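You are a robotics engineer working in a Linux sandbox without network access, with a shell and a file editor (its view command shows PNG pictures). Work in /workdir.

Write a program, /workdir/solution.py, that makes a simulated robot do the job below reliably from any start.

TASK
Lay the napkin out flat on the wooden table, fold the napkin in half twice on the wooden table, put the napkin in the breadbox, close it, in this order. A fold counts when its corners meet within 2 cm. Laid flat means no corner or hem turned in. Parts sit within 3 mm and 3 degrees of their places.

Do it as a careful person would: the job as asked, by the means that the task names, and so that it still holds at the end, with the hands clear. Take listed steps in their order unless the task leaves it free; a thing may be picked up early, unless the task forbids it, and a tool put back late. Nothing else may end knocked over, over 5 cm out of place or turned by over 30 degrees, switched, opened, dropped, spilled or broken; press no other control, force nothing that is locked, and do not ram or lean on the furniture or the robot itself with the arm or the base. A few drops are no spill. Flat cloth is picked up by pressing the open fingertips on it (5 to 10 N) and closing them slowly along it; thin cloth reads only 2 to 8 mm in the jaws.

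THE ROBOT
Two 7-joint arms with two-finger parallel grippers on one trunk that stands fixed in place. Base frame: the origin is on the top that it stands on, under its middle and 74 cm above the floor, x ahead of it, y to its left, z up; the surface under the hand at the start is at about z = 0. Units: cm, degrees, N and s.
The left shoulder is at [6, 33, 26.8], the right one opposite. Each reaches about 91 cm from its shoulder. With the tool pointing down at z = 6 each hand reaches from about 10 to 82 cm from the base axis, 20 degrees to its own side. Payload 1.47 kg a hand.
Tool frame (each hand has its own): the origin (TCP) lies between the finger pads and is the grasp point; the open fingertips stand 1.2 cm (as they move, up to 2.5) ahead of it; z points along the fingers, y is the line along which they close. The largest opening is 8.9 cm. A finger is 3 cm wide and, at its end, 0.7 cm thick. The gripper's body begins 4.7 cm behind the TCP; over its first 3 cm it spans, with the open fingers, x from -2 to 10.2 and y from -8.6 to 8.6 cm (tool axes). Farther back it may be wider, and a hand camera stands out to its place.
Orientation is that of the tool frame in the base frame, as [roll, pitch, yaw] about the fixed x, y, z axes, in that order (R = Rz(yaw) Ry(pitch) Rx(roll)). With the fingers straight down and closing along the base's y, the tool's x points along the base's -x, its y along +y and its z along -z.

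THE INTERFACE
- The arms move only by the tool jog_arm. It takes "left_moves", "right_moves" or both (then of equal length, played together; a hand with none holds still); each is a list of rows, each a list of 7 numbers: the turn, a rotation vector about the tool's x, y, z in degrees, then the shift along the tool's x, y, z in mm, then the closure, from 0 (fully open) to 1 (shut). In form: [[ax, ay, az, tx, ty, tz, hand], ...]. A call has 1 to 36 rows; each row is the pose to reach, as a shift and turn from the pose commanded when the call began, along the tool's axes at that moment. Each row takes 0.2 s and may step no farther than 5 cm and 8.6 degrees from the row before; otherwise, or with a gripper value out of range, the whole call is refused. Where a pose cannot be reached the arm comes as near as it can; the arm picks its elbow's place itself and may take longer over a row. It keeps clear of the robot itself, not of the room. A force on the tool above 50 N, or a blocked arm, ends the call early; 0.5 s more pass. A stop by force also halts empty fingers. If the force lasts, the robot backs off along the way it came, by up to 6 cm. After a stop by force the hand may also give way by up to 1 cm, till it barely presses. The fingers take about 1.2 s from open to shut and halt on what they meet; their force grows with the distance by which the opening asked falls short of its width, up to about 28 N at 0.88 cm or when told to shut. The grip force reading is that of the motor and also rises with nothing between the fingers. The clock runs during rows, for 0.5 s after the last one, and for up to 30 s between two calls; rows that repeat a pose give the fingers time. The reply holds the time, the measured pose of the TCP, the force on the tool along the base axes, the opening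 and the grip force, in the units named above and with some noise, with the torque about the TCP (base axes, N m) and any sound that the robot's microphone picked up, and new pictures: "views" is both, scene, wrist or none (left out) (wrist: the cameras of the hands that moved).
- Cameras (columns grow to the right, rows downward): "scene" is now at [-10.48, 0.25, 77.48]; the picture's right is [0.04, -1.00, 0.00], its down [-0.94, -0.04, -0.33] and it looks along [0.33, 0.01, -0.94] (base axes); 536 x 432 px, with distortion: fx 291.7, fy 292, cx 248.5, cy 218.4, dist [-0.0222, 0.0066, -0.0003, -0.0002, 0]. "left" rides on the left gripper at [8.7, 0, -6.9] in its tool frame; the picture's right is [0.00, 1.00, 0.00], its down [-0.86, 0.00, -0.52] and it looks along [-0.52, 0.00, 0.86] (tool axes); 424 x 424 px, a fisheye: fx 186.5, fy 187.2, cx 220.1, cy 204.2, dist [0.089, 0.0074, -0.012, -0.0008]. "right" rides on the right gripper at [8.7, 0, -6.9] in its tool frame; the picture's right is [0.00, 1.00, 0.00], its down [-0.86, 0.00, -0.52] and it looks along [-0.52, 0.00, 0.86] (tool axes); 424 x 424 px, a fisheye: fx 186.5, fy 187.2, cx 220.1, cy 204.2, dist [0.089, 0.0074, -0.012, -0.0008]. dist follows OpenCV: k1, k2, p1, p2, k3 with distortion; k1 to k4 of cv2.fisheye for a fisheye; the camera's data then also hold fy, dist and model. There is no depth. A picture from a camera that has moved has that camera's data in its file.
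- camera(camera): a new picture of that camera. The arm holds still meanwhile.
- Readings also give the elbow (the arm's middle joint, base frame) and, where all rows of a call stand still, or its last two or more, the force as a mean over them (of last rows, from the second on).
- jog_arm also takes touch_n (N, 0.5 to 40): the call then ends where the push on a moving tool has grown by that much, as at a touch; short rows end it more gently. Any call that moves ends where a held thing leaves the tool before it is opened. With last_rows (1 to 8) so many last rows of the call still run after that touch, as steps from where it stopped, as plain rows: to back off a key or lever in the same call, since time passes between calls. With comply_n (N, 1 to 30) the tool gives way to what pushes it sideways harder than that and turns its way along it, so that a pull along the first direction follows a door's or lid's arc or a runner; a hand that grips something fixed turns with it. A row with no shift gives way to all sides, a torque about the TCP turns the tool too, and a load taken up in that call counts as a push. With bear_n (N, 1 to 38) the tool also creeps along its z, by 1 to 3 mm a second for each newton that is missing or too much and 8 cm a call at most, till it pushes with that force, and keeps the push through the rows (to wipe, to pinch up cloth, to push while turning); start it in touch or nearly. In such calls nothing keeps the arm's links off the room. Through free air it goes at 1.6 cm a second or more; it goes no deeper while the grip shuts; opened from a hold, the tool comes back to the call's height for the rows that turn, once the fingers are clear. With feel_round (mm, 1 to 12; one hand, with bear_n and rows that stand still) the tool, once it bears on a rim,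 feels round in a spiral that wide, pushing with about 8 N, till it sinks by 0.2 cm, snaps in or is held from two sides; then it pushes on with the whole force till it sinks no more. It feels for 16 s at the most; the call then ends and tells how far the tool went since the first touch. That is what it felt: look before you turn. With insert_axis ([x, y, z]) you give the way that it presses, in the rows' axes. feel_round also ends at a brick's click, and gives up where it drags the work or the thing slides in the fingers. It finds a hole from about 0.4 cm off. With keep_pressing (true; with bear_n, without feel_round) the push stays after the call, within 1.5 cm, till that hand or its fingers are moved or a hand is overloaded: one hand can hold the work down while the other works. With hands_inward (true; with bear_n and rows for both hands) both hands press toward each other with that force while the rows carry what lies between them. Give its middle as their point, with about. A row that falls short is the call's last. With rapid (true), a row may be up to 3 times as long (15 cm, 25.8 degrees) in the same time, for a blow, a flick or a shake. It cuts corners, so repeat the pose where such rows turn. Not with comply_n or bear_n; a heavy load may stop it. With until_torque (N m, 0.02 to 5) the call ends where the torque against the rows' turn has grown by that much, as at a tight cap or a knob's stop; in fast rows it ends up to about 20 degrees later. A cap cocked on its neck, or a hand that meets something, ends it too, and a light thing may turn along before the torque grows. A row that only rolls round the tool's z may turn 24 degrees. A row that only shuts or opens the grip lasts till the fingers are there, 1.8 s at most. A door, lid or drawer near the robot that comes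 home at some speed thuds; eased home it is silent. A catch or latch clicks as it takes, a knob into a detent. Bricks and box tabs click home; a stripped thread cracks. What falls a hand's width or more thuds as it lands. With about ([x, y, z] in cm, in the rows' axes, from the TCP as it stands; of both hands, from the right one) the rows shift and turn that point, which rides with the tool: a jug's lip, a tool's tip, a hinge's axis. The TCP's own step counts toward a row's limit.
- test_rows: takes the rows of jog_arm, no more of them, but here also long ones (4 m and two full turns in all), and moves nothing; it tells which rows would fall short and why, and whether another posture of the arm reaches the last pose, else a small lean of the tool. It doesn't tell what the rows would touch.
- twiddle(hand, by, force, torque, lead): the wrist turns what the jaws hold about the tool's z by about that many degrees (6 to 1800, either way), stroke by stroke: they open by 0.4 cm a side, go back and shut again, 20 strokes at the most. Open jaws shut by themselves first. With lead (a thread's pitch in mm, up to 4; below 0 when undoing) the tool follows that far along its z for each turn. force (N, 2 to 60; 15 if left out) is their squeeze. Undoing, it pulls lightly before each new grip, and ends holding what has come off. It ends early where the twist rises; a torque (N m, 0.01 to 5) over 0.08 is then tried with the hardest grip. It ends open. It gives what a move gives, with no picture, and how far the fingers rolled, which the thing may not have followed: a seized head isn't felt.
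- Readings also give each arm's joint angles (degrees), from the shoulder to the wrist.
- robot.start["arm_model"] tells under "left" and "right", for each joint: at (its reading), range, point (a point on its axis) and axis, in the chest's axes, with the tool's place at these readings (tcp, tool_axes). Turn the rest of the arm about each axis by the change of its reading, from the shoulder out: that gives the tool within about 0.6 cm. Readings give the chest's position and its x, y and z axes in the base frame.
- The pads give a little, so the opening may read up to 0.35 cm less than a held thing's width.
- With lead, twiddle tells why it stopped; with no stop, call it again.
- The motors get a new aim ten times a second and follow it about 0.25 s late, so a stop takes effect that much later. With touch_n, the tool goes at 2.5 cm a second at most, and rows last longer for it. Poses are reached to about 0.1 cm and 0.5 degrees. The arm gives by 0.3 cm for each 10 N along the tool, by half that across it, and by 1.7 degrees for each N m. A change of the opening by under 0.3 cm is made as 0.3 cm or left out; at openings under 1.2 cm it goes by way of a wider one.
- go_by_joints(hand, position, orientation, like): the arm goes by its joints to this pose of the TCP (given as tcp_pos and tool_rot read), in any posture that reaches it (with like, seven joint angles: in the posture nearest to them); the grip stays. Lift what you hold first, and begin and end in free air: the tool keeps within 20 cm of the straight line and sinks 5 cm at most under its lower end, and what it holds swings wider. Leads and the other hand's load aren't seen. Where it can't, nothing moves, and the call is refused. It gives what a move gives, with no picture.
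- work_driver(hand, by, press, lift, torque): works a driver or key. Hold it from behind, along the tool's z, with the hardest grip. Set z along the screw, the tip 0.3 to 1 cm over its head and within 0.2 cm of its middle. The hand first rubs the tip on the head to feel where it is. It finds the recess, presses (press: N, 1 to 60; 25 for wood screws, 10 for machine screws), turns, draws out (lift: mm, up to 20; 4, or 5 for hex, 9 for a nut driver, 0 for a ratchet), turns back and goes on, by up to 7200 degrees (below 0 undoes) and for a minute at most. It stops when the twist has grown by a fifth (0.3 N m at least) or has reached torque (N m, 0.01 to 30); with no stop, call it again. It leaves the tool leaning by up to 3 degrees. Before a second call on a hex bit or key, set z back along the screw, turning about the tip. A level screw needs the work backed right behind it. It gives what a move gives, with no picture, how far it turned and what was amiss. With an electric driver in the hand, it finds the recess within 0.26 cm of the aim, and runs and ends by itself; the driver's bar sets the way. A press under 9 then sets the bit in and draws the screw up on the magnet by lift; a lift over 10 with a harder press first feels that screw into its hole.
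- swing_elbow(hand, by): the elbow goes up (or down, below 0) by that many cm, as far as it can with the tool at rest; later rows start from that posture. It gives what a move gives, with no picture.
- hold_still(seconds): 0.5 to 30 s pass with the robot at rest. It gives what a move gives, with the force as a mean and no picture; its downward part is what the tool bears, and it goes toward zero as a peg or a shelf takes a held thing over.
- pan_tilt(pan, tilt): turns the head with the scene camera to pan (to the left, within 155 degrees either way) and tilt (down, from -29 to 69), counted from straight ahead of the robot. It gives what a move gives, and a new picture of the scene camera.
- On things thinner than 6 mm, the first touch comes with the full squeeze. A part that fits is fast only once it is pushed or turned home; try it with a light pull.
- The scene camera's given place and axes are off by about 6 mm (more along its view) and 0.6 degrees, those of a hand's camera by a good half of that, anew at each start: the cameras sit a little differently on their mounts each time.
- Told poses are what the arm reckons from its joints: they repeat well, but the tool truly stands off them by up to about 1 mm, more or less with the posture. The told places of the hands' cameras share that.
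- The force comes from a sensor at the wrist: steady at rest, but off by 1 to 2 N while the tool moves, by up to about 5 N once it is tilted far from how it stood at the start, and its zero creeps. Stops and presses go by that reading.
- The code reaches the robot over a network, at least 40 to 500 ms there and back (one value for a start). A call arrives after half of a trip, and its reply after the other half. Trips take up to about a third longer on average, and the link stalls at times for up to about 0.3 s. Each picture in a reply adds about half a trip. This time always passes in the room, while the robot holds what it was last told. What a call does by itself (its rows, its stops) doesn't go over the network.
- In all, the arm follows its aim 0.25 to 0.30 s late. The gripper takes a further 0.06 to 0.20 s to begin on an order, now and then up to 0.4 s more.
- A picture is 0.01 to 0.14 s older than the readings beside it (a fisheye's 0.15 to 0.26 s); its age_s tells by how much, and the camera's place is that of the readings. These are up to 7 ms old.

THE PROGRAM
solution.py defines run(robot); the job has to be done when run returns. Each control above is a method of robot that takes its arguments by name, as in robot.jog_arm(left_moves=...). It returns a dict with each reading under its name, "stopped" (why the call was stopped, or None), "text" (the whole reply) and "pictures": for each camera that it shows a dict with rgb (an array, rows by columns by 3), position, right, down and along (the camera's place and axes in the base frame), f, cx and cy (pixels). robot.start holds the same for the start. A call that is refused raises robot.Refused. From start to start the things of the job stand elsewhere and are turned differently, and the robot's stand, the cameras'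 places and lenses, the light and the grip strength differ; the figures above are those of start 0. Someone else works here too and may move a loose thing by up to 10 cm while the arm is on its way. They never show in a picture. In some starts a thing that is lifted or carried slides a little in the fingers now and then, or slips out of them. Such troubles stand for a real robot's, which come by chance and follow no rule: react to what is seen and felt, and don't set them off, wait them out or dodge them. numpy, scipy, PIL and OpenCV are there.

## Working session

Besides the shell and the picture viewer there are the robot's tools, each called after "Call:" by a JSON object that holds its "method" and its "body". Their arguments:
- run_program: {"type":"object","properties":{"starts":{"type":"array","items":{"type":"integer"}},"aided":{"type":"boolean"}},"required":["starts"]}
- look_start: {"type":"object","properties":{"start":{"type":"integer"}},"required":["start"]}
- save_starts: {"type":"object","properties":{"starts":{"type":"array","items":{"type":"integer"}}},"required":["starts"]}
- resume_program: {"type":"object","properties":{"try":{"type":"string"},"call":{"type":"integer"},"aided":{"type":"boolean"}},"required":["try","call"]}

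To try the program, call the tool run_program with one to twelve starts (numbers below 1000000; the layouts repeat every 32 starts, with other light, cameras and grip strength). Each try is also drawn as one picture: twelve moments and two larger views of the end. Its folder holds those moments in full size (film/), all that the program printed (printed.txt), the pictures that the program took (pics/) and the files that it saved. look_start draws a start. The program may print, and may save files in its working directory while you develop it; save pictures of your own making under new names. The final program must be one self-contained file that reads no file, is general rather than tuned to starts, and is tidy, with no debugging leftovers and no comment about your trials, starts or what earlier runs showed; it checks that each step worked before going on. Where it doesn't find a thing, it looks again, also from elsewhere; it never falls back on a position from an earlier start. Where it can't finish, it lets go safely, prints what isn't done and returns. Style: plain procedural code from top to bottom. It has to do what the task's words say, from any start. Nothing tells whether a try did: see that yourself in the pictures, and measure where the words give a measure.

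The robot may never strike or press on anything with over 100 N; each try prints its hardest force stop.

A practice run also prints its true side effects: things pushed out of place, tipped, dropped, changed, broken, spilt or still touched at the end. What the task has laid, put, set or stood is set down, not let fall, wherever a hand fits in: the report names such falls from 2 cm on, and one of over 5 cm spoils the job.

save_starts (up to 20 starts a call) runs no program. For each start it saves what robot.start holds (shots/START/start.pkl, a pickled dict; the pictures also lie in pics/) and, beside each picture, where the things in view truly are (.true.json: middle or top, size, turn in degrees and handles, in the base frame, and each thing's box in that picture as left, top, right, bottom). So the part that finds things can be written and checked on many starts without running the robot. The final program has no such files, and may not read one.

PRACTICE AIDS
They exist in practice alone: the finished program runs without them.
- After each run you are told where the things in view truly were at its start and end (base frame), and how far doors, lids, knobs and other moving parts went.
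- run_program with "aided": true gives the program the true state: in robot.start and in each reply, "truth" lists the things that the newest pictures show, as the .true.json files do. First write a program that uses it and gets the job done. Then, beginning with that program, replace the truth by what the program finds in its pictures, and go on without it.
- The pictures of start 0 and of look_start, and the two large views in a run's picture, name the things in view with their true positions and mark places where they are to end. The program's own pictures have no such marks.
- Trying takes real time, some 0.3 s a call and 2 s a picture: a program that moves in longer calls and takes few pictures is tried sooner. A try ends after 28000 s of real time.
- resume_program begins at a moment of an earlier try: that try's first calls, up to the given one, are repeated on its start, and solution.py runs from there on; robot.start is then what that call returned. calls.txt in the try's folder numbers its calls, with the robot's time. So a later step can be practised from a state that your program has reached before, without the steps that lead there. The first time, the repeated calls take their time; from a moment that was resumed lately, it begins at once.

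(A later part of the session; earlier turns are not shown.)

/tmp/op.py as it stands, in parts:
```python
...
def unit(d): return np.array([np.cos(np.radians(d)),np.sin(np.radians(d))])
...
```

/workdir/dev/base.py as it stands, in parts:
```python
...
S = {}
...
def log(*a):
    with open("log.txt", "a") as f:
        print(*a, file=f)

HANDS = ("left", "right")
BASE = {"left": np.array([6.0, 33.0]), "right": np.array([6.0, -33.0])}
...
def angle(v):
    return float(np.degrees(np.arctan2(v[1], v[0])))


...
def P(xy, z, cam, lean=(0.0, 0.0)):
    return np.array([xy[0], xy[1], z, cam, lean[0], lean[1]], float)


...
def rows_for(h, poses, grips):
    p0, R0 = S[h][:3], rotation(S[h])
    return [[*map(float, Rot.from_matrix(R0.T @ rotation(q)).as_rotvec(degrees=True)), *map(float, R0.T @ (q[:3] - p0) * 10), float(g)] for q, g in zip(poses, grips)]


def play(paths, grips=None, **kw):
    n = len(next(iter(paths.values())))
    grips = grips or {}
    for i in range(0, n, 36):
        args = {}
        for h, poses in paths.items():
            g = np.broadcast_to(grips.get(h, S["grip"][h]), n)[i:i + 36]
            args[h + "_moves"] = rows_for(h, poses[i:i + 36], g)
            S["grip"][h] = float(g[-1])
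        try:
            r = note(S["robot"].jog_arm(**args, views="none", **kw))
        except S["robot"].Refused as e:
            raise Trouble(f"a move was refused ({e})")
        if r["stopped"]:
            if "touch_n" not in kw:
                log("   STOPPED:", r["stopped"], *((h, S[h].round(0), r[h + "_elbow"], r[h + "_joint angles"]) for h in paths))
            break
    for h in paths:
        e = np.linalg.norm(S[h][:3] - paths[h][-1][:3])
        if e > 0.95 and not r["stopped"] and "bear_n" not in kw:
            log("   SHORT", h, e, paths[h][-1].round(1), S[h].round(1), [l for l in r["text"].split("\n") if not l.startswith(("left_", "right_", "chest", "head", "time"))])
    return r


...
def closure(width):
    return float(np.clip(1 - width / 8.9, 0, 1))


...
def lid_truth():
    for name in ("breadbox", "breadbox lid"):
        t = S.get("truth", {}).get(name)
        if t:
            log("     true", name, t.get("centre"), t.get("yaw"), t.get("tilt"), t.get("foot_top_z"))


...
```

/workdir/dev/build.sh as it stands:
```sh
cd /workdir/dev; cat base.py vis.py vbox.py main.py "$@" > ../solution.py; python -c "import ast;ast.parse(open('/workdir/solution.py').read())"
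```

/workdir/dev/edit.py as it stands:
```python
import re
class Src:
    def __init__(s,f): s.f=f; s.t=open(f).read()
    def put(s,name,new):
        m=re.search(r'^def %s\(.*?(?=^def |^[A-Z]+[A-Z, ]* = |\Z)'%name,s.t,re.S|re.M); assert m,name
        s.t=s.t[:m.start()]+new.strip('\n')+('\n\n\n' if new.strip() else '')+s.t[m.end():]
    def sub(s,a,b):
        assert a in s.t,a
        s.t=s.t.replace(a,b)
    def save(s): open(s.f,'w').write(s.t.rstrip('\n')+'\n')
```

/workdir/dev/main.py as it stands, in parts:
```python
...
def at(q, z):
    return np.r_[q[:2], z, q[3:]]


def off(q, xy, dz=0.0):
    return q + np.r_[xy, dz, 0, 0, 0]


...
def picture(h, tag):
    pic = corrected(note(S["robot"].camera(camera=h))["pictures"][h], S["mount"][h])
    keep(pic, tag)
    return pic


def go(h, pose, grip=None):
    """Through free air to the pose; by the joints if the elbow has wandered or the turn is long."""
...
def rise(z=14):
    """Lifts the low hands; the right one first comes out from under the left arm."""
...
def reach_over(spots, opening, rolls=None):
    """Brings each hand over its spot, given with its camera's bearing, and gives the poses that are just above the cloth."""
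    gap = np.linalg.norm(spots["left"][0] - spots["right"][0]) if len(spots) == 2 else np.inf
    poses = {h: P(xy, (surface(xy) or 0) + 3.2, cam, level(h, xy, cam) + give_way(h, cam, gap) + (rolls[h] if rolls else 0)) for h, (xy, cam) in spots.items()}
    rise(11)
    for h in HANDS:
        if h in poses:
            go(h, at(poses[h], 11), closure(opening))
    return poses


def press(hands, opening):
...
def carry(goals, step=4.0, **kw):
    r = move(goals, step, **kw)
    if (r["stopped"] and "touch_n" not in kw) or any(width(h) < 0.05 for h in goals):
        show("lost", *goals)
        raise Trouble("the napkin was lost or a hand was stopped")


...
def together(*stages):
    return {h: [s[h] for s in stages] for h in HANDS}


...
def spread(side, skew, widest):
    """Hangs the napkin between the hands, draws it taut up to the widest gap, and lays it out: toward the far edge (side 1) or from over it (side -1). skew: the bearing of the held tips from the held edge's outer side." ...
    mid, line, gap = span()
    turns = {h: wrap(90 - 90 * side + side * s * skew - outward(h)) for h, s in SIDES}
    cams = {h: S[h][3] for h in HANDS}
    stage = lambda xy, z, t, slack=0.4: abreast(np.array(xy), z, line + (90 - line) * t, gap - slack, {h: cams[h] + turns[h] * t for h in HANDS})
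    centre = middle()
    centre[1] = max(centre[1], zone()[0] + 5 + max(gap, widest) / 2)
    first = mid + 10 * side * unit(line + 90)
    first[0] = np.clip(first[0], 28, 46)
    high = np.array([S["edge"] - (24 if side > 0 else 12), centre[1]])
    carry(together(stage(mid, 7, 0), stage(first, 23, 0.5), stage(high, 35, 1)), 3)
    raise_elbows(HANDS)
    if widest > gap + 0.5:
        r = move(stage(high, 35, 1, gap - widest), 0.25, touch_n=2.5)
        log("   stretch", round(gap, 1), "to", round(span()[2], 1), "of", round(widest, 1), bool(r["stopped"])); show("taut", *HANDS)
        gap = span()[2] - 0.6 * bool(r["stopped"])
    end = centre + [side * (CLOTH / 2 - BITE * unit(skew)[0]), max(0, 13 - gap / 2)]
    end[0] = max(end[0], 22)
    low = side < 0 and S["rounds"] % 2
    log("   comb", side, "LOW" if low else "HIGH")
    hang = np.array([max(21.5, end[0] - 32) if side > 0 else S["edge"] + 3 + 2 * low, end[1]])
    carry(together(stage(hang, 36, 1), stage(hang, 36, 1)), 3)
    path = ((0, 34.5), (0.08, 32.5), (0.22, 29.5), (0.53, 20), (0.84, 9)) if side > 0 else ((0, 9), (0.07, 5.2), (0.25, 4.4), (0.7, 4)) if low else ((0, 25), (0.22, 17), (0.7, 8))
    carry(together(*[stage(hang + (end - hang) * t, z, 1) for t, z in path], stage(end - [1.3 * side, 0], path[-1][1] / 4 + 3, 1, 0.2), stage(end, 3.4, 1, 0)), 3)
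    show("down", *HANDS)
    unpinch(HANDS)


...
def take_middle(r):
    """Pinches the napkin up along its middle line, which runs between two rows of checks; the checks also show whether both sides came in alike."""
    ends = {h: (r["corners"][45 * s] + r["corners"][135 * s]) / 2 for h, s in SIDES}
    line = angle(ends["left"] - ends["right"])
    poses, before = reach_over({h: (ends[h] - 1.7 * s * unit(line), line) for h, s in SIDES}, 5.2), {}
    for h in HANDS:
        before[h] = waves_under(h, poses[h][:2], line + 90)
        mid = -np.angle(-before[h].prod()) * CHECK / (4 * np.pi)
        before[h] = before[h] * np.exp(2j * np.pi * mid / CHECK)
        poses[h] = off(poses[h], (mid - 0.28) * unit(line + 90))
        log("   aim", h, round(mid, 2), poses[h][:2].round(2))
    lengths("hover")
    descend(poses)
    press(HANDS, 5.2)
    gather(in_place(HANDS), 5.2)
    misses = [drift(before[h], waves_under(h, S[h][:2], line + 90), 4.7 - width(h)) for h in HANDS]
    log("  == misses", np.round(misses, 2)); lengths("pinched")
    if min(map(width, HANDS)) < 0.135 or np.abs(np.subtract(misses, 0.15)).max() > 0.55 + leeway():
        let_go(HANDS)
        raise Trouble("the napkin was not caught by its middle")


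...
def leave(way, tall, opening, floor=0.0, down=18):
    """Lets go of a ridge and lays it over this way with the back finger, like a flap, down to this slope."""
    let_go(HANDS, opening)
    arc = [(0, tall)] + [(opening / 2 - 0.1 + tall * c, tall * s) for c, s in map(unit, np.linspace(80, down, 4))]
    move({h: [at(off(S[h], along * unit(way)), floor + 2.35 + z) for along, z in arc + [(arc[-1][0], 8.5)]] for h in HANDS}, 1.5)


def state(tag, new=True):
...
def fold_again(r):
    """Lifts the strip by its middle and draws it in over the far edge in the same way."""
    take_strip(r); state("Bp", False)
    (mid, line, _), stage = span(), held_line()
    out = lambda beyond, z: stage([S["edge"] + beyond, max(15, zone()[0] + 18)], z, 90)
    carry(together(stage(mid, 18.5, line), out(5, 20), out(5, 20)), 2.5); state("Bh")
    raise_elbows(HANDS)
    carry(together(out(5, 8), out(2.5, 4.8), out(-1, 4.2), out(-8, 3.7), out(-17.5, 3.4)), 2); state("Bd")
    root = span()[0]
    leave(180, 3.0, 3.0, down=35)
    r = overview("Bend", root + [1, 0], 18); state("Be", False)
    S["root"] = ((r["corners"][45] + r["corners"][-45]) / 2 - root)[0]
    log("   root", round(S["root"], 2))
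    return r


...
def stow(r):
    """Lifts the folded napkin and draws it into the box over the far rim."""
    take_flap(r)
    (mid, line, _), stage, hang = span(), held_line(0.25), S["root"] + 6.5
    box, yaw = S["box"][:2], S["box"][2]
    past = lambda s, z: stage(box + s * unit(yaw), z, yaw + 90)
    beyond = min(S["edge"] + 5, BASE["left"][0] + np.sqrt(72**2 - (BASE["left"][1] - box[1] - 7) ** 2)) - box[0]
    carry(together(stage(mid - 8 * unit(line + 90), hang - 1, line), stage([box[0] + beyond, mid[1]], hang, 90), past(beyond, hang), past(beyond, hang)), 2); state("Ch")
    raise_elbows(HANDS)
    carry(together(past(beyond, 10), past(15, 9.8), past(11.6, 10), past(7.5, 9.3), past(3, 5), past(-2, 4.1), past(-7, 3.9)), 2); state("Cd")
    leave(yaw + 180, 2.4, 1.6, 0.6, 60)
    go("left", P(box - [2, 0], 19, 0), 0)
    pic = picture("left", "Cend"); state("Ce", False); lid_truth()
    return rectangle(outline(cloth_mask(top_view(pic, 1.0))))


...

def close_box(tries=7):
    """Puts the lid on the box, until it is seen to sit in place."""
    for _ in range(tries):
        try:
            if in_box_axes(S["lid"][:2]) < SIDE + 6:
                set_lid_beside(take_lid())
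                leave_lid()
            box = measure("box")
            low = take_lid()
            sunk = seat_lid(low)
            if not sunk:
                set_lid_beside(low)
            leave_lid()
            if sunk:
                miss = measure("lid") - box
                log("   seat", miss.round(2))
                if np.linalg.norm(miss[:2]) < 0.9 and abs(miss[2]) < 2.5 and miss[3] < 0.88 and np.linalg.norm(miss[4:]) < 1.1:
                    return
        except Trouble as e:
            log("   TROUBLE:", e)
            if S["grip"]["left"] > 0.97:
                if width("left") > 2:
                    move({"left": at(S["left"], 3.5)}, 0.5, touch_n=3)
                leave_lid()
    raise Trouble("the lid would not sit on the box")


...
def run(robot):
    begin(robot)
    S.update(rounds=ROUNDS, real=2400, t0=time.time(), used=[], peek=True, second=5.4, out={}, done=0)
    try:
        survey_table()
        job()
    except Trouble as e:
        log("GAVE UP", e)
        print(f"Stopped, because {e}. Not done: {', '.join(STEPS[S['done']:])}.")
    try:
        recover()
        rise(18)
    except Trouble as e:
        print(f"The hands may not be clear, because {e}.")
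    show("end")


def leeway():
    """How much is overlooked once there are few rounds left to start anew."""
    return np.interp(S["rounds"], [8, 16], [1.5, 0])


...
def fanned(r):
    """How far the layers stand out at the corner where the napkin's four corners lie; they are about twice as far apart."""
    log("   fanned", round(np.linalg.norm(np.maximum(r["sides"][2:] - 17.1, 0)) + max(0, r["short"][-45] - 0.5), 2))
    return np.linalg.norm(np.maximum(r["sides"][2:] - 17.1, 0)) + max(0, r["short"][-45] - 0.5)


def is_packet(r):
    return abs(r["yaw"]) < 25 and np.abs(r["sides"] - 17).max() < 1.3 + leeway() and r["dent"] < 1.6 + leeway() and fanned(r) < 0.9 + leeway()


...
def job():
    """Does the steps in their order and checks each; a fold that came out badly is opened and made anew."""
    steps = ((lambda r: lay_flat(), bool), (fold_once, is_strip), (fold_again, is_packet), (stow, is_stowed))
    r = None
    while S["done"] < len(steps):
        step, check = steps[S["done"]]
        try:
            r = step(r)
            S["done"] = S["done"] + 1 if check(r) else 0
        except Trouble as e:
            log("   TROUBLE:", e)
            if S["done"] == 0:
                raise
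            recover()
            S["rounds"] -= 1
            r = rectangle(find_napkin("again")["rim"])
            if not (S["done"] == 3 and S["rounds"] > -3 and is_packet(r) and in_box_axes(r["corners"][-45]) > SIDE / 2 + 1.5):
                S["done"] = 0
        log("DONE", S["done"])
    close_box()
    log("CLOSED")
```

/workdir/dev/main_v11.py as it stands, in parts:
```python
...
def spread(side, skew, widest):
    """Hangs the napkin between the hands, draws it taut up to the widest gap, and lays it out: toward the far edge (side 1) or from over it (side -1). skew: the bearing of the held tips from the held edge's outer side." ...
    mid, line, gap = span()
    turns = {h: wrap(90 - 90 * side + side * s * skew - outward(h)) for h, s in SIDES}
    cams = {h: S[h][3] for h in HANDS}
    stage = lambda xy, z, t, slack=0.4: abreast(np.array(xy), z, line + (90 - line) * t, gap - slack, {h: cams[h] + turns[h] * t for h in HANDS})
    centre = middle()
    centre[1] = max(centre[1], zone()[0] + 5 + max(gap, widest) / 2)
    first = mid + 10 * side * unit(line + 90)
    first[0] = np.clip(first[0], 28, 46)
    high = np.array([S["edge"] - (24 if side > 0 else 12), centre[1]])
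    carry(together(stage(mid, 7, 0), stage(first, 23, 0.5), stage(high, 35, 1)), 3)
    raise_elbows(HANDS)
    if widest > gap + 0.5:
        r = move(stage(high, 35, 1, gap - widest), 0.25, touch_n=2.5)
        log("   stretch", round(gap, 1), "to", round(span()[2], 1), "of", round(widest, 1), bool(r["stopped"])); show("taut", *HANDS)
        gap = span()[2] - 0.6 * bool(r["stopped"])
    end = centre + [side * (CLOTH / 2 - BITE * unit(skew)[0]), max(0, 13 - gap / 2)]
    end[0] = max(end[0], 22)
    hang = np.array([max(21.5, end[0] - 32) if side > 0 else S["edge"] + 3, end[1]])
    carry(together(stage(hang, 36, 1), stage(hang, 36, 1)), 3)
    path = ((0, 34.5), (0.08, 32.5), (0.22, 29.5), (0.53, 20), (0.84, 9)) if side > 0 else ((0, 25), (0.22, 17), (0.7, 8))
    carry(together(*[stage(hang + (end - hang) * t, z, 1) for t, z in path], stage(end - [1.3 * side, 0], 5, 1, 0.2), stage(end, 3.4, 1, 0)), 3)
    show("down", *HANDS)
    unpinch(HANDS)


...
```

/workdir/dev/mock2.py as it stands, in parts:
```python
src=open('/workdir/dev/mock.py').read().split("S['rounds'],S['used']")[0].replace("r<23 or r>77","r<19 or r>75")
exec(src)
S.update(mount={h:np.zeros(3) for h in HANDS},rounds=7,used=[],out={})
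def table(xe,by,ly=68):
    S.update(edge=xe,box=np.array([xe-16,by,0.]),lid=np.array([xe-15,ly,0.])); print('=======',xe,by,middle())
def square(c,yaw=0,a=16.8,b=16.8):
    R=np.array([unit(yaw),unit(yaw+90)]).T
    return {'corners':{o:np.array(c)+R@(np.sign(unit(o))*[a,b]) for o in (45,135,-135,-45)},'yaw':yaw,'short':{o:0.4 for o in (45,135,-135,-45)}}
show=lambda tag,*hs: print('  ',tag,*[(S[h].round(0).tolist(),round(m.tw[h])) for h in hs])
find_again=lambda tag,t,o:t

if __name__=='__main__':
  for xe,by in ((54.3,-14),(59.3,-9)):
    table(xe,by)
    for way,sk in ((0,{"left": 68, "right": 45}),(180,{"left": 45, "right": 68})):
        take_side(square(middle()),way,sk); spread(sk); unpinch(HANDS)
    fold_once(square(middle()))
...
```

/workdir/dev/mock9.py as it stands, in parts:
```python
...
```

```bash
cd /workdir; cat > /tmp/cal.py <<'E'
import re,glob,numpy as np,sys
for f in sorted(glob.glob('runs/05[3-9]_*/log.txt')+glob.glob('runs/06*/log.txt')):
    L=open(f).read().split('\n')
    for i,l in enumerate(L):
        m=re.match(r'\s*== (Ae|Be|Ce) ',l)
        if not m: continue
        rng=range(i,-1,-1) if m[1]!='Ce' else range(i,min(i+8,len(L)))
        r=next((L[j] for j in rng if L[j].startswith('   rect')),None)
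        if r is None: continue
        sides=np.array(re.search(r'sides \[(.*?)\]',r)[1].split(),float); short=np.array(re.search(r'short \[(.*?)\]',r)[1].split(),float)
        rel=np.array([[0,0,0]]+eval(re.search(r'rel0 (\[\[.*\]\])',l)[1]))
        d=np.sort(np.linalg.norm(rel[:,None]-rel,axis=2)[np.triu_indices(4,1)])
        fan=np.linalg.norm(np.maximum(sides[2:]-17.1,0))+max(0,short[3]-0.5)
        print(m[1],f[5:-8].ljust(12),'true',d[:2].round(1) if m[1]=='Ae' else d[-1].round(1),'fan %.2f'%fan if m[1]!='Ae' else '',sides,short,r[r.index('area'):])
E
python /tmp/cal.py | sort -s -k1,1
```

```text
Ae 053_start0   true [0.6 1.1]  [17.  34.2 17.2 34.4] [0.4 0.  0.  0.4] area 585 dent 0.5
Ae 054_start0   true [0.8 0.9]  [16.7 34.3 17.1 34.4] [0.7 0.8 0.1 0.3] area 580 dent 0.5
Ae 054_start12  true [ 0.6 10. ]  [17.  34.  15.5 34. ] [0.6 0.7 0.  0.3] area 554 dent 0.5
Ae 054_start14  true [1.1 1.4]  [17.3 33.9 17.  34.1] [ 0.6 -0.   0.3  0.4] area 582 dent 0.5
Ae 054_start15  true [1.5 9.4]  [16.  33.7 16.7 34. ] [0.3 0.  0.7 0.8] area 556 dent 0.6
Ae 054_start16  true [0.4 0.7]  [16.8 34.3 17.  34.5] [0.5 0.7 0.2 0.5] area 577 dent 0.6
Ae 054_start18  true [0.9 2.1]  [17.2 34.1 16.7 34.3] [0.8 0.4 0.4 0.7] area 574 dent 0.5
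Ae 054_start21  true [2.2 3.6]  [16.2 34.5 18.3 35. ] [0.7 0.2 0.5 1.4] area 601 dent 1.3
Ae 054_start8   true [0.6 0.9]  [17.2 34.2 17.2 34.3] [ 0.7  0.9 -0.1  0.7] area 588 dent 0.7
Ae 055_start0   true [0.4 0.7]  [16.9 33.9 17.3 34.2] [ 0.5  0.2 -0.   0.5] area 580 dent 0.4
Ae 057_start13  true [1.7 1.8]  [17.  34.7 16.9 35.1] [1.2 1.1 0.1 0.5] area 587 dent 1.4
Ae 057_start20  true [0.7 1.4]  [16.4 34.  15.6 34.2] [0.9 0.  0.3 0.2] area 559 dent 0.6
Ae 057_start22  true [2.4 3.6]  [17.8 34.1 18.5 34.7] [ 0.7 -0.1  0.5  1.2] area 622 dent 1.0
Ae 057_start33  true [1.7 2.7]  [17.8 34.2 18.2 34.7] [ 0.6 -0.   0.3  1.1] area 617 dent 1.0
Ae 057_start39  true [1.6 2.1]  [17.2 34.2 16.7 34.5] [ 0.7 -0.2  0.4  0.3] area 585 dent 0.4
Ae 057_start56  true [1.3 1.5]  [16.7 34.6 16.9 34.7] [1.1 0.6 0.  0.6] area 581 dent 0.7
Ae 057_start58  true [0.7 3.9]  [17.1 33.8 17.6 34.4] [0.7 0.4 0.4 1.6] area 582 dent 1.5
Be 053_start0   true 1.6 fan 0.32 [17.5 17.2 17.4 17.2] [-0.1  0.  -0.2  0.4] area 302 dent 0.2
Be 054_start0   true 1.5 fan 0.50 [17.5 17.1 17.6 17.1] [ 0.4 -0.  -0.   0.5] area 300 dent 0.4
Be 054_start14  true 0.9 fan 0.50 [16.5 17.2 17.1 17.6] [0.3 0.2 0.1 0.5] area 291 dent 0.4
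Be 054_start15  true 3.8 fan 2.36 [18.  17.6 18.6 17.8] [0.7 1.  0.1 1.2] area 317 dent 1.3
Be 054_start16  true 1.8 fan 0.50 [17.5 17.3 16.9 17.6] [0.2 0.6 0.2 0.5] area 298 dent 0.6
Be 054_start18  true 1.5 fan 0.22 [17.2 17.2 17.3 17.2] [0.2 0.2 0.7 0.5] area 297 dent 0.5
Be 054_start21  true 3.2 fan 1.95 [18.1 17.6 18.6 18. ] [0.5 0.8 1.  0.7] area 318 dent 1.2
Be 054_start8   true 2.2 fan 0.50 [17.4 17.3 17.5 17.4] [0.2 0.1 0.4 0.5] area 303 dent 0.4
Be 055_start0   true 1.3 fan 0.32 [17.1 16.9 17.4 17.2] [0.2 0.8 0.2 0.3] area 292 dent 0.5
Be 056_start0   true 1.5 fan 0.51 [17.  17.1 17.6 17.2] [ 0.   1.  -0.1  0.5] area 294 dent 0.9
Be 057_start39  true 2.0 fan 0.32 [17.5 17.2 17.4 17.2] [-0.   0.8  0.4  0.4] area 299 dent 0.5
Be 057_start56  true 1.1 fan 0.87 [17.4 17.  17.5 17.5] [0.6 0.6 0.8 0.8] area 295 dent 1.0
Ce 053_start0   true 1.1 fan 0.72 [17.3 17.3 17.5 17.7] [0.1 0.2 0.5 0.4] area 305 dent 0.4
Ce 054_start0   true 1.2 fan 0.36 [17.4 17.1 17.4 17.3] [0.1 0.2 0.4 0.3] area 300 dent 0.4
Ce 054_start14  true 4.3 fan 2.15 [17.3 17.3 18.2 17.7] [ 0.8 -0.   0.1  1.4] area 304 dent 1.1
Ce 054_start15  true 4.4 fan 2.32 [17.6 17.4 18.2 18. ] [0.6 0.3 0.2 1.4] area 312 dent 1.2
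Ce 054_start16  true 3.3 fan 2.26 [17.7 17.6 17.6 19. ] [0.7 1.1 1.1 0.8] area 318 dent 0.9
Ce 054_start18  true 3.4 fan 0.51 [17.4 17.2 17.5 17.2] [0.4 0.3 0.5 0.6] area 298 dent 0.4
Ce 054_start21  true 3.3 fan 1.44 [17.7 17.8 17.9 18.3] [0.  0.9 1.1 0.3] area 315 dent 0.9
Ce 054_start8   true 1.5 fan 0.32 [17.3 17.3 17.2 17.4] [0.3 0.6 0.4 0.2] area 299 dent 0.4
Ce 055_start0   true 16.9 fan 9.24 [20.6 23.2 21.8 23. ] [3.1 2.2 5.5 2.2] area 357 dent 5.2
Ce 056_start0   true 2.0 fan 0.85 [17.5 17.5 17.9 17.4] [ 0.1  1.1  0.3 -0. ] area 307 dent 1.5
Ce 056_start0   true 1.8 fan 0.81 [16.7 17.7 17.8 17.5] [ 0.3  0.7 -0.6  0.3] area 305 dent 0.7
Ce 057_start39  true 9.0 fan 0.22 [17.3 17.4 17.3 17.2] [ 0.3  0.9 -0.3  0.1] area 299 dent 0.9
```

```bash
cd /workdir/dev; cp main.py main_v13.py; cp base.py base_v13.py; cat > /tmp/e1.py <<'E'
from edit import Src
s=Src('main.py')
s.sub('''    low = side < 0 and S["rounds"] % 2
    log("   comb", side, "LOW" if low else "HIGH")
''','')
s.sub('S["edge"] + 3 + 2 * low','S["edge"] + 3')
s.sub('((0, 9), (0.07, 5.2), (0.25, 4.4), (0.7, 4)) if low else ','')
s.sub('path[-1][1] / 4 + 3, 1, 0.2)','5, 1, 0.2)')
s.sub('''    rise(11)
    for h in HANDS:
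        if h in poses:
            go(h, at(poses[h], 11), closure(opening))
''','''    rise(11)
    for h in HANDS:
        if h in poses:
            if h == "right" and gap < 30 and angle(spots["left"][0] - BASE[h]) < angle(spots[h][0] - BASE[h]):
                go(h, at(off(poses[h], [3, -15]), 11), closure(opening))
            go(h, at(poses[h], 11), closure(opening))
''')
s.sub('(mid - 0.28)','(mid - 0.08)')
s.sub('np.abs(np.subtract(misses, 0.15)).max() > 0.55 + leeway()','np.abs(misses).max() > 0.45 + leeway()')
s.sub('fanned(r) < 0.9 + leeway()','fanned(r) < 1.0 + leeway()')
s.sub('''    carry(together(past(beyond, 10), past(15, 9.8), past(11.6, 10), past(7.5, 9.3), past(3, 5), past(-2, 4.1), past(-7, 3.9)), 2); state("Cd")
    leave(yaw + 180, 2.4, 1.6, 0.6, 60)''','''    carry(together(past(beyond, 11.5), past(3, 11.5), past(0, 9), past(-3, 5.8), past(-4.8, 4.2), past(-5.8, 3.9)), 2); state("Cd")
    leave(yaw + 180, 2.3, 2.3, 0.6, 45)''')
s.sub('return np.interp(S["rounds"], [8, 16], [1.5, 0])','return 0.45 if time.time() - S["t0"] < 1500 else 1.2')
s.sub('''            S["done"] = S["done"] + 1 if check(r) else 0''','''            ok = check(r)
            log("CHECK", S["done"], ok)
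            S["done"] = S["done"] + 1 if ok or S["done"] == 3 else 0''')
s.sub('real=2400','real=2300')
s.save()
b=Src('base.py')
b.sub('''    for i in range(0, n, 36):
        args = {}
        for h, poses in paths.items():
            g = np.broadcast_to(grips.get(h, S["grip"][h]), n)[i:i + 36]
            args[h + "_moves"] = rows_for(h, poses[i:i + 36], g)
            S["grip"][h] = float(g[-1])
''','''    grips = {h: np.broadcast_to(grips.get(h, S["grip"][h]), n) for h in paths}
    for i in range(0, max(n - 1, 1), 35):
        args = {h + "_moves": rows_for(h, paths[h][i:i + 36], grips[h][i:i + 36]) for h in paths}
        S["grip"].update({h: float(grips[h][i:i + 36][-1]) for h in paths})
''')
b.save()
E
PYTHONPATH=/workdir/dev python /tmp/e1.py; sh build.sh; grep -n "def play" -A22 base.py; cd /workdir; grep -B14 -A3 "STOPPED" runs/057_start62/log.txt | cut -c1-260; cd /tmp/m; time python /workdir/dev/mock9.py | tail -30
```

```text
80:def play(paths, grips=None, **kw):
81-    n = len(next(iter(paths.values())))
82-    grips = grips or {}
83-    grips = {h: np.broadcast_to(grips.get(h, S["grip"][h]), n) for h in paths}
84-    for i in range(0, max(n - 1, 1), 35):
85-        args = {h + "_moves": rows_for(h, paths[h][i:i + 36], grips[h][i:i + 36]) for h in paths}
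86-        S["grip"].update({h: float(grips[h][i:i + 36][-1]) for h in paths})
87-        try:
88-            r = note(S["robot"].jog_arm(**args, views="none", **kw))
89-        except S["robot"].Refused as e:
90-            raise Trouble(f"a move was refused ({e})")
91-        if r["stopped"]:
92-            if "touch_n" not in kw:
93-                log("   STOPPED:", r["stopped"], *((h, S[h].round(0), r[h + "_elbow"], r[h + "_joint angles"]) for h in paths))
94-            break
95-    for h in paths:
96-        e = np.linalg.norm(S[h][:3] - paths[h][-1][:3])
97-        if e > 0.95 and not r["stopped"] and "bear_n" not in kw:
98-            log("   SHORT", h, e, paths[h][-1].round(1), S[h].round(1), [l for l in r["text"].split("\n") if not l.startswith(("left_", "right_", "chest", "head", "time"))])
99-    return r
100-
101-
102-def between(h, a, b, t, curved):
   elbow left -8.0 -> -5.7 dt 1.0 [-0.  -0.  -0.   0.   0.1  0. ] None
[u02] call=36 t=65.8 real=234
     napkin [[48.6, 21.7, 0.1], [42.0, 12.2, 0.2], [17.2, -0.6, 0.4], [29.3, 16.2, 0.1]] 0.39 4.2 apart [11.6 13.3 20.1 20.7 27.9 38.5]
   rect {45: [46.8, 21.8], 135: [10.8, 15.7], -135: [17.3, -2.3], -45: [52.1, 2.7]} yaw 12 sides [36.5 19.1 35.1 19.9] short [-0.7 12.1 -2.1  4.9] area 449 dent 9.4
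   hem? [29.4 16.2] [14.4 -1.8] 23.4 0.58 0.29
   hem? [14.4 -1.8] [45.3  1.4] 31.0 0.85 0.8
   hem? [17.3 -4.4] [45.3  1.4] 28.6 0.89 0.87
-> spread 0.86 -1 {'right': (array([46.75486768,  1.5731923 ]), -32.78155068759415), 'left': (array([17.22048921, -3.604984  ]), -83.60106725559025)}
     press right 1.01 z 2.58 left -0.61 z 2.57
     press right 0.83 z 2.54 left 0.13 z 2.56
     press right -0.22 z 2.55 left -0.00 z 2.56
[gathered] call=45 t=83.1 real=298
     right [43.5  3.8  2.6 57.2  1.8 -1.5] force=[1.5, -0.7, 7.1] moment=[-0.02, -0.05, 0.0] grip_width=0.32 elbow=[22.02, -23.12, 49.92]
     left [  16.8    0.2    2.6 -173.4   -0.2    0.1] force=[-0.7, -1.6, 10.0] moment=[-0.06, -0.04, -0.02] grip_width=0.59 elbow=[8.1, 26.9, 55.9]
   STOPPED: stopped in row 7 (right hand): the held thing left the tool; the commanded pose is now the measured one ('left', array([40., 45., 34., 25.,  0., -1.]), [-0.3, 32.81, 55.92], [-8.6, -22.1, -8.2, 119.5, -3.9, 82.5, 8.8]) ('right', array([ 42.,  18., 
[lost] call=47 t=93.1 real=390
     left [40.5 45.1 34.4 24.5  0.2 -0.8] force=[-0.2, -0.1, -0.4] moment=[0.02, -0.04, -0.02] grip_width=0.24 elbow=[-0.3, 32.81, 55.92]
     right [ 42.3  18.1  34.  -36.9  -5.1  -7.2] force=[-0.5, 0.7, -0.2] moment=[-0.11, -0.09, -0.03] grip_width=0.0 elbow=[17.18, -20.31, 51.31]
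--
   rect {45: [39.6, 55.1], 135: [23.1, 62.4], -135: [9.6, 22.8], -45: [26.2, 18.5]} yaw -19 sides [18.  41.9 17.2 38.9] short [1.6 9.1 8.  2.5] area 432 dent 8.5
   hem? [17.7 46.5] [20.3 19.2] 27.4 0.62 0.29
   hem? [20.3 19.2] [36.4 45.9] 31.1 0.09 -0.14
-> drape [36.4 45.9] 8
     press left -0.13 z 2.44
[gathered] call=95 t=194.4 real=844
     left [ 31.2  45.2   2.6 -82.   -0.2  -0. ] force=[2.4, 0.1, 7.7] moment=[0.02, 0.01, 0.0] grip_width=1.04 elbow=[6.8, 33.6, 56.58]
[u06] call=102 t=212.6 real=982
     napkin [[46.1, 4.7, 0.7], [38.0, 11.5, 0.1], [11.8, 10.3, 0.1], [19.3, 10.9, 1.4]] 0.35 4.8 apart [ 7.6 10.6 18.8 26.2 27.5 34.8]
   rect {45: [43.4, 12.5], 135: [10.7, 8.2], -135: [13.2, -4.9], -45: [45.3, -0.1]} yaw 9 sides [33.  13.4 32.5 12.7] short [ 3.8 -1.   1.9  2.6] area 414 dent 2.6
   hem? [34.7 12.8] [10.3  9.1] 24.6 0.28 0.02
   hem? [11.4  0.6] [40.6 -1. ] 29.2 0.1 -0.08
   hem? [45.8  5.3] [19.4 11.2] 27.1 0.45 0.31
-> long way {'right': (array([10.18994447,  6.25915914]), 189.09391976906113), 'left': (array([38.37561547, 10.35930443]), np.float64(39.610399877843484))}
   STOPPED: stopped in row 15 (right hand): the force on the tool passed its limit at 59 N (the readings are from after the stop) (hand on the other arm); the commanded pose is now the measured one ('right', array([28., -0., 14., 48.,  5., -4.]), [6.5, -31.21,
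     press right -0.64 z 2.57 left -0.22 z 2.58
     press right -0.70 z 2.57 left -0.41 z 2.58
     press right -0.03 z 2.57 left 0.02 z 2.57
   Ae ([36.0, 24.0, 26.0, -0.0, -0.0, -0.0], 17) ([44.0, -30.0, 22.0, -45.0, -0.0, -0.0], -50)
   gathered ([34.0, 27.0, 3.0, 146.0, 0.0, 0.0], 157) ([46.0, 20.0, 3.0, -34.0, 7.0, -5.0], -87)
   gathered ([34.0, 27.0, 3.0, 146.0, 0.0, 0.0], 157) ([46.0, 20.0, 3.0, -34.0, 7.0, -5.0], -87)
   Bp ([34.0, 27.0, 3.0, 146.0, 0.0, 0.0], 157) ([46.0, 20.0, 3.0, -34.0, 7.0, -5.0], -87)
   Bh ([64.0, 22.0, 20.0, 90.0, 0.0, 0.0], 101) ([64.0, 8.0, 20.0, -90.0, -10.0, -15.0], -124)
   Bd ([42.0, 22.0, 3.0, 90.0, 0.0, 0.0], 107) ([42.0, 8.0, 3.0, -90.0, -0.0, -8.0], -139)
   Be ([43.0, 15.0, 18.0, 0.0, -0.0, 0.0], 26) ([44.0, -30.0, 22.0, -45.0, 0.0, 0.0], -50)
   gathered ([42.0, 22.0, 3.0, 90.0, -3.0, 0.0], 107) ([42.0, 8.0, 3.0, -90.0, -3.0, -9.0], -139)
   Cp ([42.0, 22.0, 3.0, 90.0, -3.0, 0.0], 107) ([42.0, 8.0, 3.0, -90.0, -3.0, -9.0], -139)
  (36 rows)
  (36 rows)
   Ch ([62.0, -12.0, 22.0, 90.0, -12.0, 9.0], 128) ([62.0, -26.0, 22.0, -90.0, -0.0, -8.0], -97)
   Cd ([38.0, -12.0, 4.0, 90.0, -0.0, 0.0], 145) ([38.0, -26.0, 4.0, -90.0, 0.0, -9.0], -102)
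   Ce ([41.0, -19.0, 19.0, 0.0, -0.0, 0.0], 56) ([36.0, -54.0, 22.0, -45.0, 0.0, 0.0], -10)
======= 54.3 -9 [36.5 33. ]
True
   Ah ([60.0, 39.0, 22.0, 90.0, -0.0, 0.0], 84) ([60.0, 8.0, 22.0, 90.0, -4.0, -3.0], 53)
   Ad ([40.0, 43.0, 3.0, 56.0, -0.0, 0.0], 40) ([23.0, 17.0, 3.0, 56.0, -0.0, -0.0], -15)
   Ae ([36.0, 27.0, 26.0, -0.0, 0.0, -0.0], 11) ([44.0, -30.0, 22.0, -45.0, -0.0, -0.0], -50)
   gathered ([31.0, 30.0, 3.0, 146.0, 0.0, 0.0], 152) ([43.0, 23.0, 3.0, -34.0, 7.0, -5.0], -91)
   gathered ([31.0, 30.0, 3.0, 146.0, 0.0, 0.0], 152) ([43.0, 23.0, 3.0, -34.0, 7.0, -5.0], -91)
   Bp ([31.0, 30.0, 3.0, 146.0, 0.0, 0.0], 152) ([43.0, 23.0, 3.0, -34.0, 7.0, -5.0], -91)
   Bh ([59.0, 28.0, 20.0, 90.0, 0.0, 0.0], 95) ([59.0, 14.0, 20.0, -90.0, -8.0, -16.0], -130)
   Bd ([37.0, 28.0, 3.0, 90.0, 0.0, 0.0], 99) ([37.0, 14.0, 3.0, -90.0, -0.0, -8.0], -147)
   Be ([38.0, 21.0, 18.0, -0.0, 0.0, 0.0], 21) ([44.0, -30.0, 22.0, -45.0, 0.0, 0.0], -50)
   gathered ([37.0, 28.0, 3.0, 90.0, -3.0, -0.0], 99) ([37.0, 14.0, 3.0, -90.0, -3.0, -9.0], -146)
   Cp ([37.0, 28.0, 3.0, 90.0, -3.0, -0.0], 99) ([37.0, 14.0, 3.0, -90.0, -3.0, -9.0], -146)
   Ch ([59.0, -2.0, 22.0, 90.0, -0.0, -0.0], 123) ([59.0, -16.0, 22.0, -90.0, -0.0, -8.0], -108)
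   Cd ([33.0, -2.0, 4.0, 90.0, -0.0, -0.0], 143) ([32.0, -16.0, 4.0, -90.0, 0.0, -9.0], -123)
   Ce ([36.0, -9.0, 19.0, 0.0, -0.0, 0.0], 54) ([36.0, -54.0, 22.0, -45.0, 0.0, 0.0], -10)
real	0m2.258s
user	0m2.241s
sys	0m0.189s
```

```bash
cd /workdir; for f in runs/04[5-9]_*/log.txt runs/05*/log.txt; do n=$(grep -c "^->" $f); awk -v F=$f -v N=$n '/^->/{k++; last=$2} /^DONE/{last="step" $2} /left the tool/{print F, "round", k, "of", N, last, $0}' $f | cut -c1-330 | sed -e 's/stopped in row//; s/the held thing left the tool; the commanded pose is now the measured one//' | cut -c1-200; done; grep -h TROUBLE runs/05[147]_*/log.txt | sed 's/[0-9.\-]\+//g' | sort | uniq -c | sort -rn
```

```text
runs/046_start8/log.txt round 5 of 10 open    STOPPED:  19 (right hand):  ('left', array([  48.,   38.,   35., -140.,    0.,   -1.]), [5.11, 37.49, 56.19], [35.8, -14.8, -36.4, 109.5, -9.3, 82.8, -138
runs/048_start5/log.txt round 7 of 9 step2    STOPPED:  2 (left hand):  ('left', array([51., 13.,  2.,  1.,  7.,  0.]), [23.59, 28.31, 50.31], [11.8, 27.8, 11.6, 116.8, -3.4, 42.9, 25.6]) ('right', ar
runs/049_start0/log.txt round 6 of 8 long    STOPPED:  4 (left hand):  ('left', array([ 43.,  16.,   8., -93.,   0.,  -0.]), [12.0, 30.2, 55.8], [27.9, 2.7, -3.9, 140.3, 0.0, 37.5, -68.8]) ('right', a
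runs/050_start0/log.txt round  of 0     STOPPED:  4 (right hand):  ('left', array([45.,  3.,  7.,  2., 10., -0.]), [20.59, 26.3, 51.81], [19.3, 23.0, 16.9, 115.2, -1.3, 50.6, 38.4]) ('right', array([ 
runs/051_start1/log.txt round 7 of 9 open    STOPPED:  11 (right hand):  ('left', array([ 29.,  31.,  21., -88.,   8.,  -1.]), [-7.6, 43.09, 51.3], [30.5, -44.0, -20.2, 152.3, -13.2, 78.4, -68.1]) ('r
runs/051_start17/log.txt round 4 of 6 open    STOPPED:  9 (left hand):  ('left', array([ 30.,  23.,  18., -82.,   0.,   0.]), [-10.81, 30.6, 51.3], [-1.5, -44.0, 21.5, 159.2, 16.7, 63.9, -75.4]) ('rig
runs/051_start28/log.txt round 6 of 14 spread    STOPPED:  18 (right hand):  ('left', array([  47.,   38.,   35., -140.,    0.,   -0.]), [4.79, 40.22, 55.71], [48.8, -19.2, -46.7, 109.8, -14.3, 83.9, 
runs/051_start28/log.txt round 9 of 14 open    STOPPED:  18 (right hand):  ('left', array([  45.,   37.,   33., -133.,    1.,   -0.]), [2.61, 34.6, 56.31], [8.2, -16.9, -12.3, 116.9, -4.1, 80.5, -135.
runs/051_start28/log.txt round 14 of 14 open    STOPPED:  16 (right hand):  ('left', array([  40.,   36.,   30., -121.,    3.,   -1.]), [-0.71, 43.17, 53.91], [42.0, -31.7, -36.4, 127.6, -18.4, 82.1, 
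runs/051_start28/log.txt round 14 of 14 open    STOPPED:  21 (left hand):  ('left', array([43.,  8., 10.,  0., -0.,  0.]), [12.61, 26.6, 55.12], [57.0, 8.2, -22.9, 130.9, 5.1, 41.5, 30.7])
runs/051_start3/log.txt round 5 of 5 square    STOPPED:  4 (right hand):  ('left', array([49., 11.,  5.,  2.,  9., -1.]), [21.81, 28.1, 51.49], [12.6, 23.9, 14.2, 116.3, -3.5, 49.3, 30.9]) ('right', a
runs/051_start4/log.txt round 8 of 16 open    STOPPED:  17 (left hand):  ('left', array([  43.,   45.,   35., -140.,    0.,   -0.]), [0.71, 44.9, 53.59], [48.2, -31.5, -49.3, 113.9, -23.5, 88.3, -135.
runs/051_start6/log.txt round 11 of 14 open    STOPPED:  18 (right hand):  ('left', array([  43.,   45.,   35., -140.,    0.,   -0.]), [0.59, 45.01, 53.48], [48.0, -31.8, -49.4, 114.2, -23.8, 88.4, -1
runs/051_start9/log.txt round 9 of 9 square    STOPPED:  4 (left hand):  ('left', array([50.,  0.,  5., -2., 10., -1.]), [25.31, 24.21, 47.7], [20.3, 35.6, 17.4, 98.0, -6.4, 56.3, 37.5]) ('right', arr
runs/054_start15/log.txt round 6 of 6 step4    STOPPED:  24 (left hand):  ('left', array([38., 10., 11.,  0.,  0., -0.]), [8.08, 29.92, 56.31], [-2.6, -4.4, 37.8, 142.2, 4.0, 41.3, 32.2])
runs/054_start19/log.txt round 3 of 9 spread    STOPPED:  4 (left hand):  ('left', array([ 30.,  40.,   9., -28.,   1.,   0.]), [-5.19, 37.49, 54.01], [9.4, -32.2, -29.6, 168.9, -22.8, 43.1, -27.2]) (
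runs/054_start19/log.txt round 9 of 9 step1    STOPPED:  3 (right hand):  ('left', array([41., 42.,  8., 90.,  0., -0.]), [8.99, 33.6, 56.41], [-17.1, -4.3, 3.3, 149.4, 0.1, 35.4, 76.0]) ('right', arr
runs/054_start22/log.txt round 4 of 9 open    STOPPED:  17 (left hand):  ('left', array([  36.,   38.,    7., -140.,   -0.,    0.]), [2.5, 39.71, 55.59], [32.4, -19.8, -46.1, 160.9, -24.4, 35.6, -132.
runs/057_start20/log.txt round 5 of 11 open    STOPPED:  1 (left hand):  ('left', array([ 29.,  15.,   4., -51.,  -0.,  -0.]), [6.89, 33.01, 56.6], [44.8, -8.8, -7.2, 164.3, -3.0, 24.5, -10.7])
runs/057_start35/log.txt round 5 of 10 spread    STOPPED:  5 (right hand):  ('left', array([42., 45., 35., 41., -0., -1.]), [2.0, 31.5, 56.3], [-19.3, -18.5, 0.9, 115.5, -0.2, 82.6, 22.5]) ('right', a
runs/057_start56/log.txt round 2 of 10 spread    STOPPED:  4 (left hand):  ('left', array([  51.,   15.,    8., -139.,    0.,   -0.]), [17.69, 28.31, 53.78], [21.9, 14.9, 0.3, 124.1, -0.3, 41.2, -116.
runs/057_start62/log.txt round 2 of 11 spread    STOPPED:  7 (right hand):  ('left', array([40., 45., 34., 25.,  0., -1.]), [-0.3, 32.81, 55.92], [-8.6, -22.1, -8.2, 119.5, -3.9, 82.5, 8.8]) ('right',
     18    TROUBLE: the napkin was lost or a hand was stopped
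     17    TROUBLE: the napkin would not lie flat
     14    TROUBLE: the right hand was stopped on its way
     11    TROUBLE: the left hand was stopped on its way
      3    TROUBLE: the lid can't be made out
      3    TROUBLE: a move was refused (row  steps farther than a row can; nothing moved)
      2    TROUBLE: the napkin was not caught by its middle
```

```bash
cd /workdir; for f in runs/054_*/log.txt runs/057_*/log.txt; do echo -n "$f: "; awk '/^\[u[0-9]/{getline n; if (match(n,/\]\] [0-9.]+/)) o=substr(n,RSTART+3,RLENGTH-3)} /^->/{printf "%s(%s) ", substr($2,1,2), o} /^DONE/{printf "|D%s| ", $2} /TROUBLE/{printf "T "} /CLOSED/{printf "CLOSED"} END{print ""}' $f; done
```

```text
runs/054_start0/log.txt: dr(0.27) lo(0.43) sp(0.54) dr(0.67) sp(0.51) sp(0.77) op(0.93) |D1| |D2| |D3| |D4| CLOSED
runs/054_start12/log.txt: dr(0.25) lo(0.45) sp(0.62) sp(0.85) sp(0.88) op(0.96) sp(0.78) op(0.95) |D1| |D0| T 
runs/054_start13/log.txt: dr(0.22) sp(0.37) sp(0.63) sp(0.7) op(0.98) op(0.97) op(0.99) op(0.98) T 
runs/054_start14/log.txt: dr(0.21) dr(0.21) dr(0.24) sp(0.42) sp(0.67) sp(0.81) |D1| |D2| |D3| |D4| CLOSED
runs/054_start15/log.txt: dr(0.24) dr(0.28) sp(0.35) op(0.87) op(0.97) op(0.97) |D1| |D2| |D3| |D4| T CLOSED
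runs/054_start16/log.txt: dr(0.26) sp(0.37) sp(0.61) op(0.91) |D1| |D2| |D3| |D4| 
runs/054_start18/log.txt: dr(0.2) lo(0.35) sp(0.54) sp(0.82) |D1| |D2| |D3| |D4| CLOSED
runs/054_start19/log.txt: dr(0.26) lo(0.31) sp(0.56) T dr(0.63) sp(0.41) sp(0.83) sp(0.83) sp(0.84) sq(0.98) |D1| T |D0| T 
runs/054_start20/log.txt: dr(0.23) lo(0.38) sp(0.44) op(0.9) op(0.96) op(0.99) op(0.96) op(0.92) T 
runs/054_start21/log.txt: dr(0.31) sp(0.28) sp(0.74) op(0.91) op(0.94) |D1| |D2| |D3| |D4| CLOSED
runs/054_start22/log.txt: dr(0.2) lo(0.32) sp(0.5) op(0.92) T dr(0.52) sp(0.36) sp(0.78) sp(0.88) op(0.96) T 
runs/054_start8/log.txt: dr(0.29) sp(0.41) sp(0.67) sp(0.85) sq(0.98) |D1| |D2| |D3| |D4| CLOSED
runs/057_start13/log.txt: dr(0.22) lo(0.39) sp(0.66) sp(0.82) op(0.94) op(0.95) sq(0.98) |D1| T |D0| op(0.87) |D1| T |D0| sp(0.85) sq(0.96) |D1| |D0| T 
runs/057_start14/log.txt: dr(0.21) dr(0.26) sp(0.35) sp(0.63) dr(0.63) sp(0.48) T dr(0.28) lo(0.39) sp(0.42) sp(0.61) op(0.89) T 
runs/057_start16/log.txt: dr(0.26) sp(0.37) sp(0.53) sp(0.64) op(0.97) op(0.94) op(0.98) op(0.96) op(0.97) op(0.96) T 
runs/057_start20/log.txt: dr(0.23) dr(0.21) lo(0.41) sp(0.54) op(0.87) sq(0.97) sq(0.97) |D1| |D0| sp(0.48) sp(0.53) dr(0.52) sp(0.4) T 
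runs/057_start22/log.txt: dr(0.2) lo(0.34) sp(0.53) op(0.89) |D1| |D0| sp(0.54) dr(0.52) sp(0.31) sp(0.49) dr(0.51) sp(0.33) T 
runs/057_start33/log.txt: dr(0.25) sp(0.33) sp(0.76) sq(0.97) sq(0.97) op(0.98) |D1| |D0| sp(0.54) dr(0.54) lo(0.32) sp(0.44) sp(0.63) op(0.97) T 
runs/057_start35/log.txt: dr(0.24) lo(0.31) sp(0.48) dr(0.63) sp(0.46) T sp(0.59) dr(0.61) lo(0.28) sp(0.33) sp(0.64) T 
runs/057_start37/log.txt: dr(0.29) sp(0.46) sp(0.72) dr(0.67) sp(0.32) dr(0.24) lo(0.37) sp(0.56) sp(0.78) dr(0.75) dr(0.32) lo(0.42) T 
runs/057_start39/log.txt: dr(0.27) sp(0.53) op(0.95) op(0.97) op(0.94) |D1| |D2| |D3| |D0| dr(0.23) dr(0.23) dr(0.22) dr(0.26) T 
runs/057_start56/log.txt: dr(0.23) sp(0.47) T dr(0.29) sp(0.37) T sp(0.53) sp(0.71) sp(0.83) op(0.93) sq(0.96) |D1| |D2| |D0| dr(0.25) T 
runs/057_start58/log.txt: dr(0.25) sp(0.51) sp(0.77) sp(0.8) dr(0.78) sp(0.33) T dr(0.35) sp(0.41) sp(0.75) sp(0.85) sq(0.97) |D1| |D0| T 
runs/057_start62/log.txt: dr(0.3) sp(0.39) T dr(0.27) sp(0.4) dr(0.37) lo(0.35) sp(0.52) sp(0.66) op(0.96) op(0.97) op(0.97) T 
```

```bash
cd /workdir/dev; cat > /tmp/e2.py <<'E'
from edit import Src
s=Src('main.py')
s.sub('''            if h == "right" and gap < 30 and angle(spots["left"][0] - BASE[h]) < angle(spots[h][0] - BASE[h]):
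                go(h, at(off(poses[h], [3, -15]), 11), closure(opening))
''','''            out = spots[h][0] - BASE[h]
            if h == "right" and angle(spots["left"][0] - BASE[h]) < angle(out):
                go(h, P(BASE[h] + unit(angle(out) - 12) * max(25, np.linalg.norm(out) - 14), 11, spots[h][1]), closure(opening))
''')
s.sub('real=2300','real=1850')
s.sub('return 0.45 if time.time() - S["t0"] < 1500 else 1.2','return 0.6 if time.time() - S["t0"] < 1200 else 1.3')
s.sub('def close_box(tries=7)','def close_box(tries=3)')
s.sub('''    pic = picture("left", "Cend"); state("Ce", False); lid_truth()
''','''    pic = picture("left", "Cend"); state("Ce", False); lid_truth()
    go("left", P(box + [-1, -4], 12, 0), 0); picture("left", "Cnear")
''')
s.sub('''    log("   root", round(S["root"], 2))
''','''    log("   root", round(S["root"], 2))
    go("left", P(r["corners"][-45] + [-7, 4], 11, 0), 0); picture("left", "Bnear")
''')
s.save()
E
PYTHONPATH=/workdir/dev python /tmp/e2.py; sh build.sh; grep -n "reach_over(" main.py | cut -c1-170; cd /tmp/m; python /workdir/dev/mock9.py | tail -8
```

```text
194:def reach_over(spots, opening, rolls=None):
239:    poses = reach_over({h: (xy - outs[h] * (tail + ridge / 2), cam) for h, (xy, _, cam) in tips.items()}, ridge)
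465:    descend(reach_over({h: (spot, cam_for(h, spot, out))}, 1.2, {h: -1.5 * unit(out)}))
496:    descend(reach_over({h: (spots[h], cam_for(h, spots[h], outs[h])) for h in HANDS}, 0.4))
693:    poses, before = reach_over({h: (ends[h] - 1.7 * s * unit(line), line) for h, s in SIDES}, 5.2), {}
718:    poses = reach_over({h: (spots[h], line + 90 + 90 * s) for h, s in SIDES}, 5.3)
797:    descend(reach_over({h: (ends[h] + (start - ends[h] @ out) * out, line - 90 + 90 * s) for h, s in SIDES}, opening, dict.fromkeys(HANDS, 3 * out)))
   Bh ([59.0, 28.0, 20.0, 90.0, 0.0, 0.0], 95) ([59.0, 14.0, 20.0, -90.0, -8.0, -16.0], -130)
   Bd ([37.0, 28.0, 3.0, 90.0, 0.0, 0.0], 99) ([37.0, 14.0, 3.0, -90.0, -0.0, -8.0], -147)
   Be ([38.0, 21.0, 18.0, -0.0, 0.0, 0.0], 21) ([44.0, -30.0, 22.0, -45.0, 0.0, 0.0], -50)
   gathered ([37.0, 28.0, 3.0, 90.0, -3.0, -0.0], 99) ([37.0, 14.0, 3.0, -90.0, -3.0, -9.0], -146)
   Cp ([37.0, 28.0, 3.0, 90.0, -3.0, -0.0], 99) ([37.0, 14.0, 3.0, -90.0, -3.0, -9.0], -146)
   Ch ([59.0, -2.0, 22.0, 90.0, -0.0, 0.0], 123) ([59.0, -16.0, 22.0, -90.0, -0.0, -8.0], -108)
   Cd ([33.0, -2.0, 4.0, 90.0, -0.0, 0.0], 143) ([32.0, -16.0, 4.0, -90.0, 0.0, -9.0], -123)
   Ce ([36.0, -9.0, 19.0, 0.0, -0.0, 0.0], 54) ([36.0, -54.0, 22.0, -45.0, 0.0, 0.0], -10)
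```

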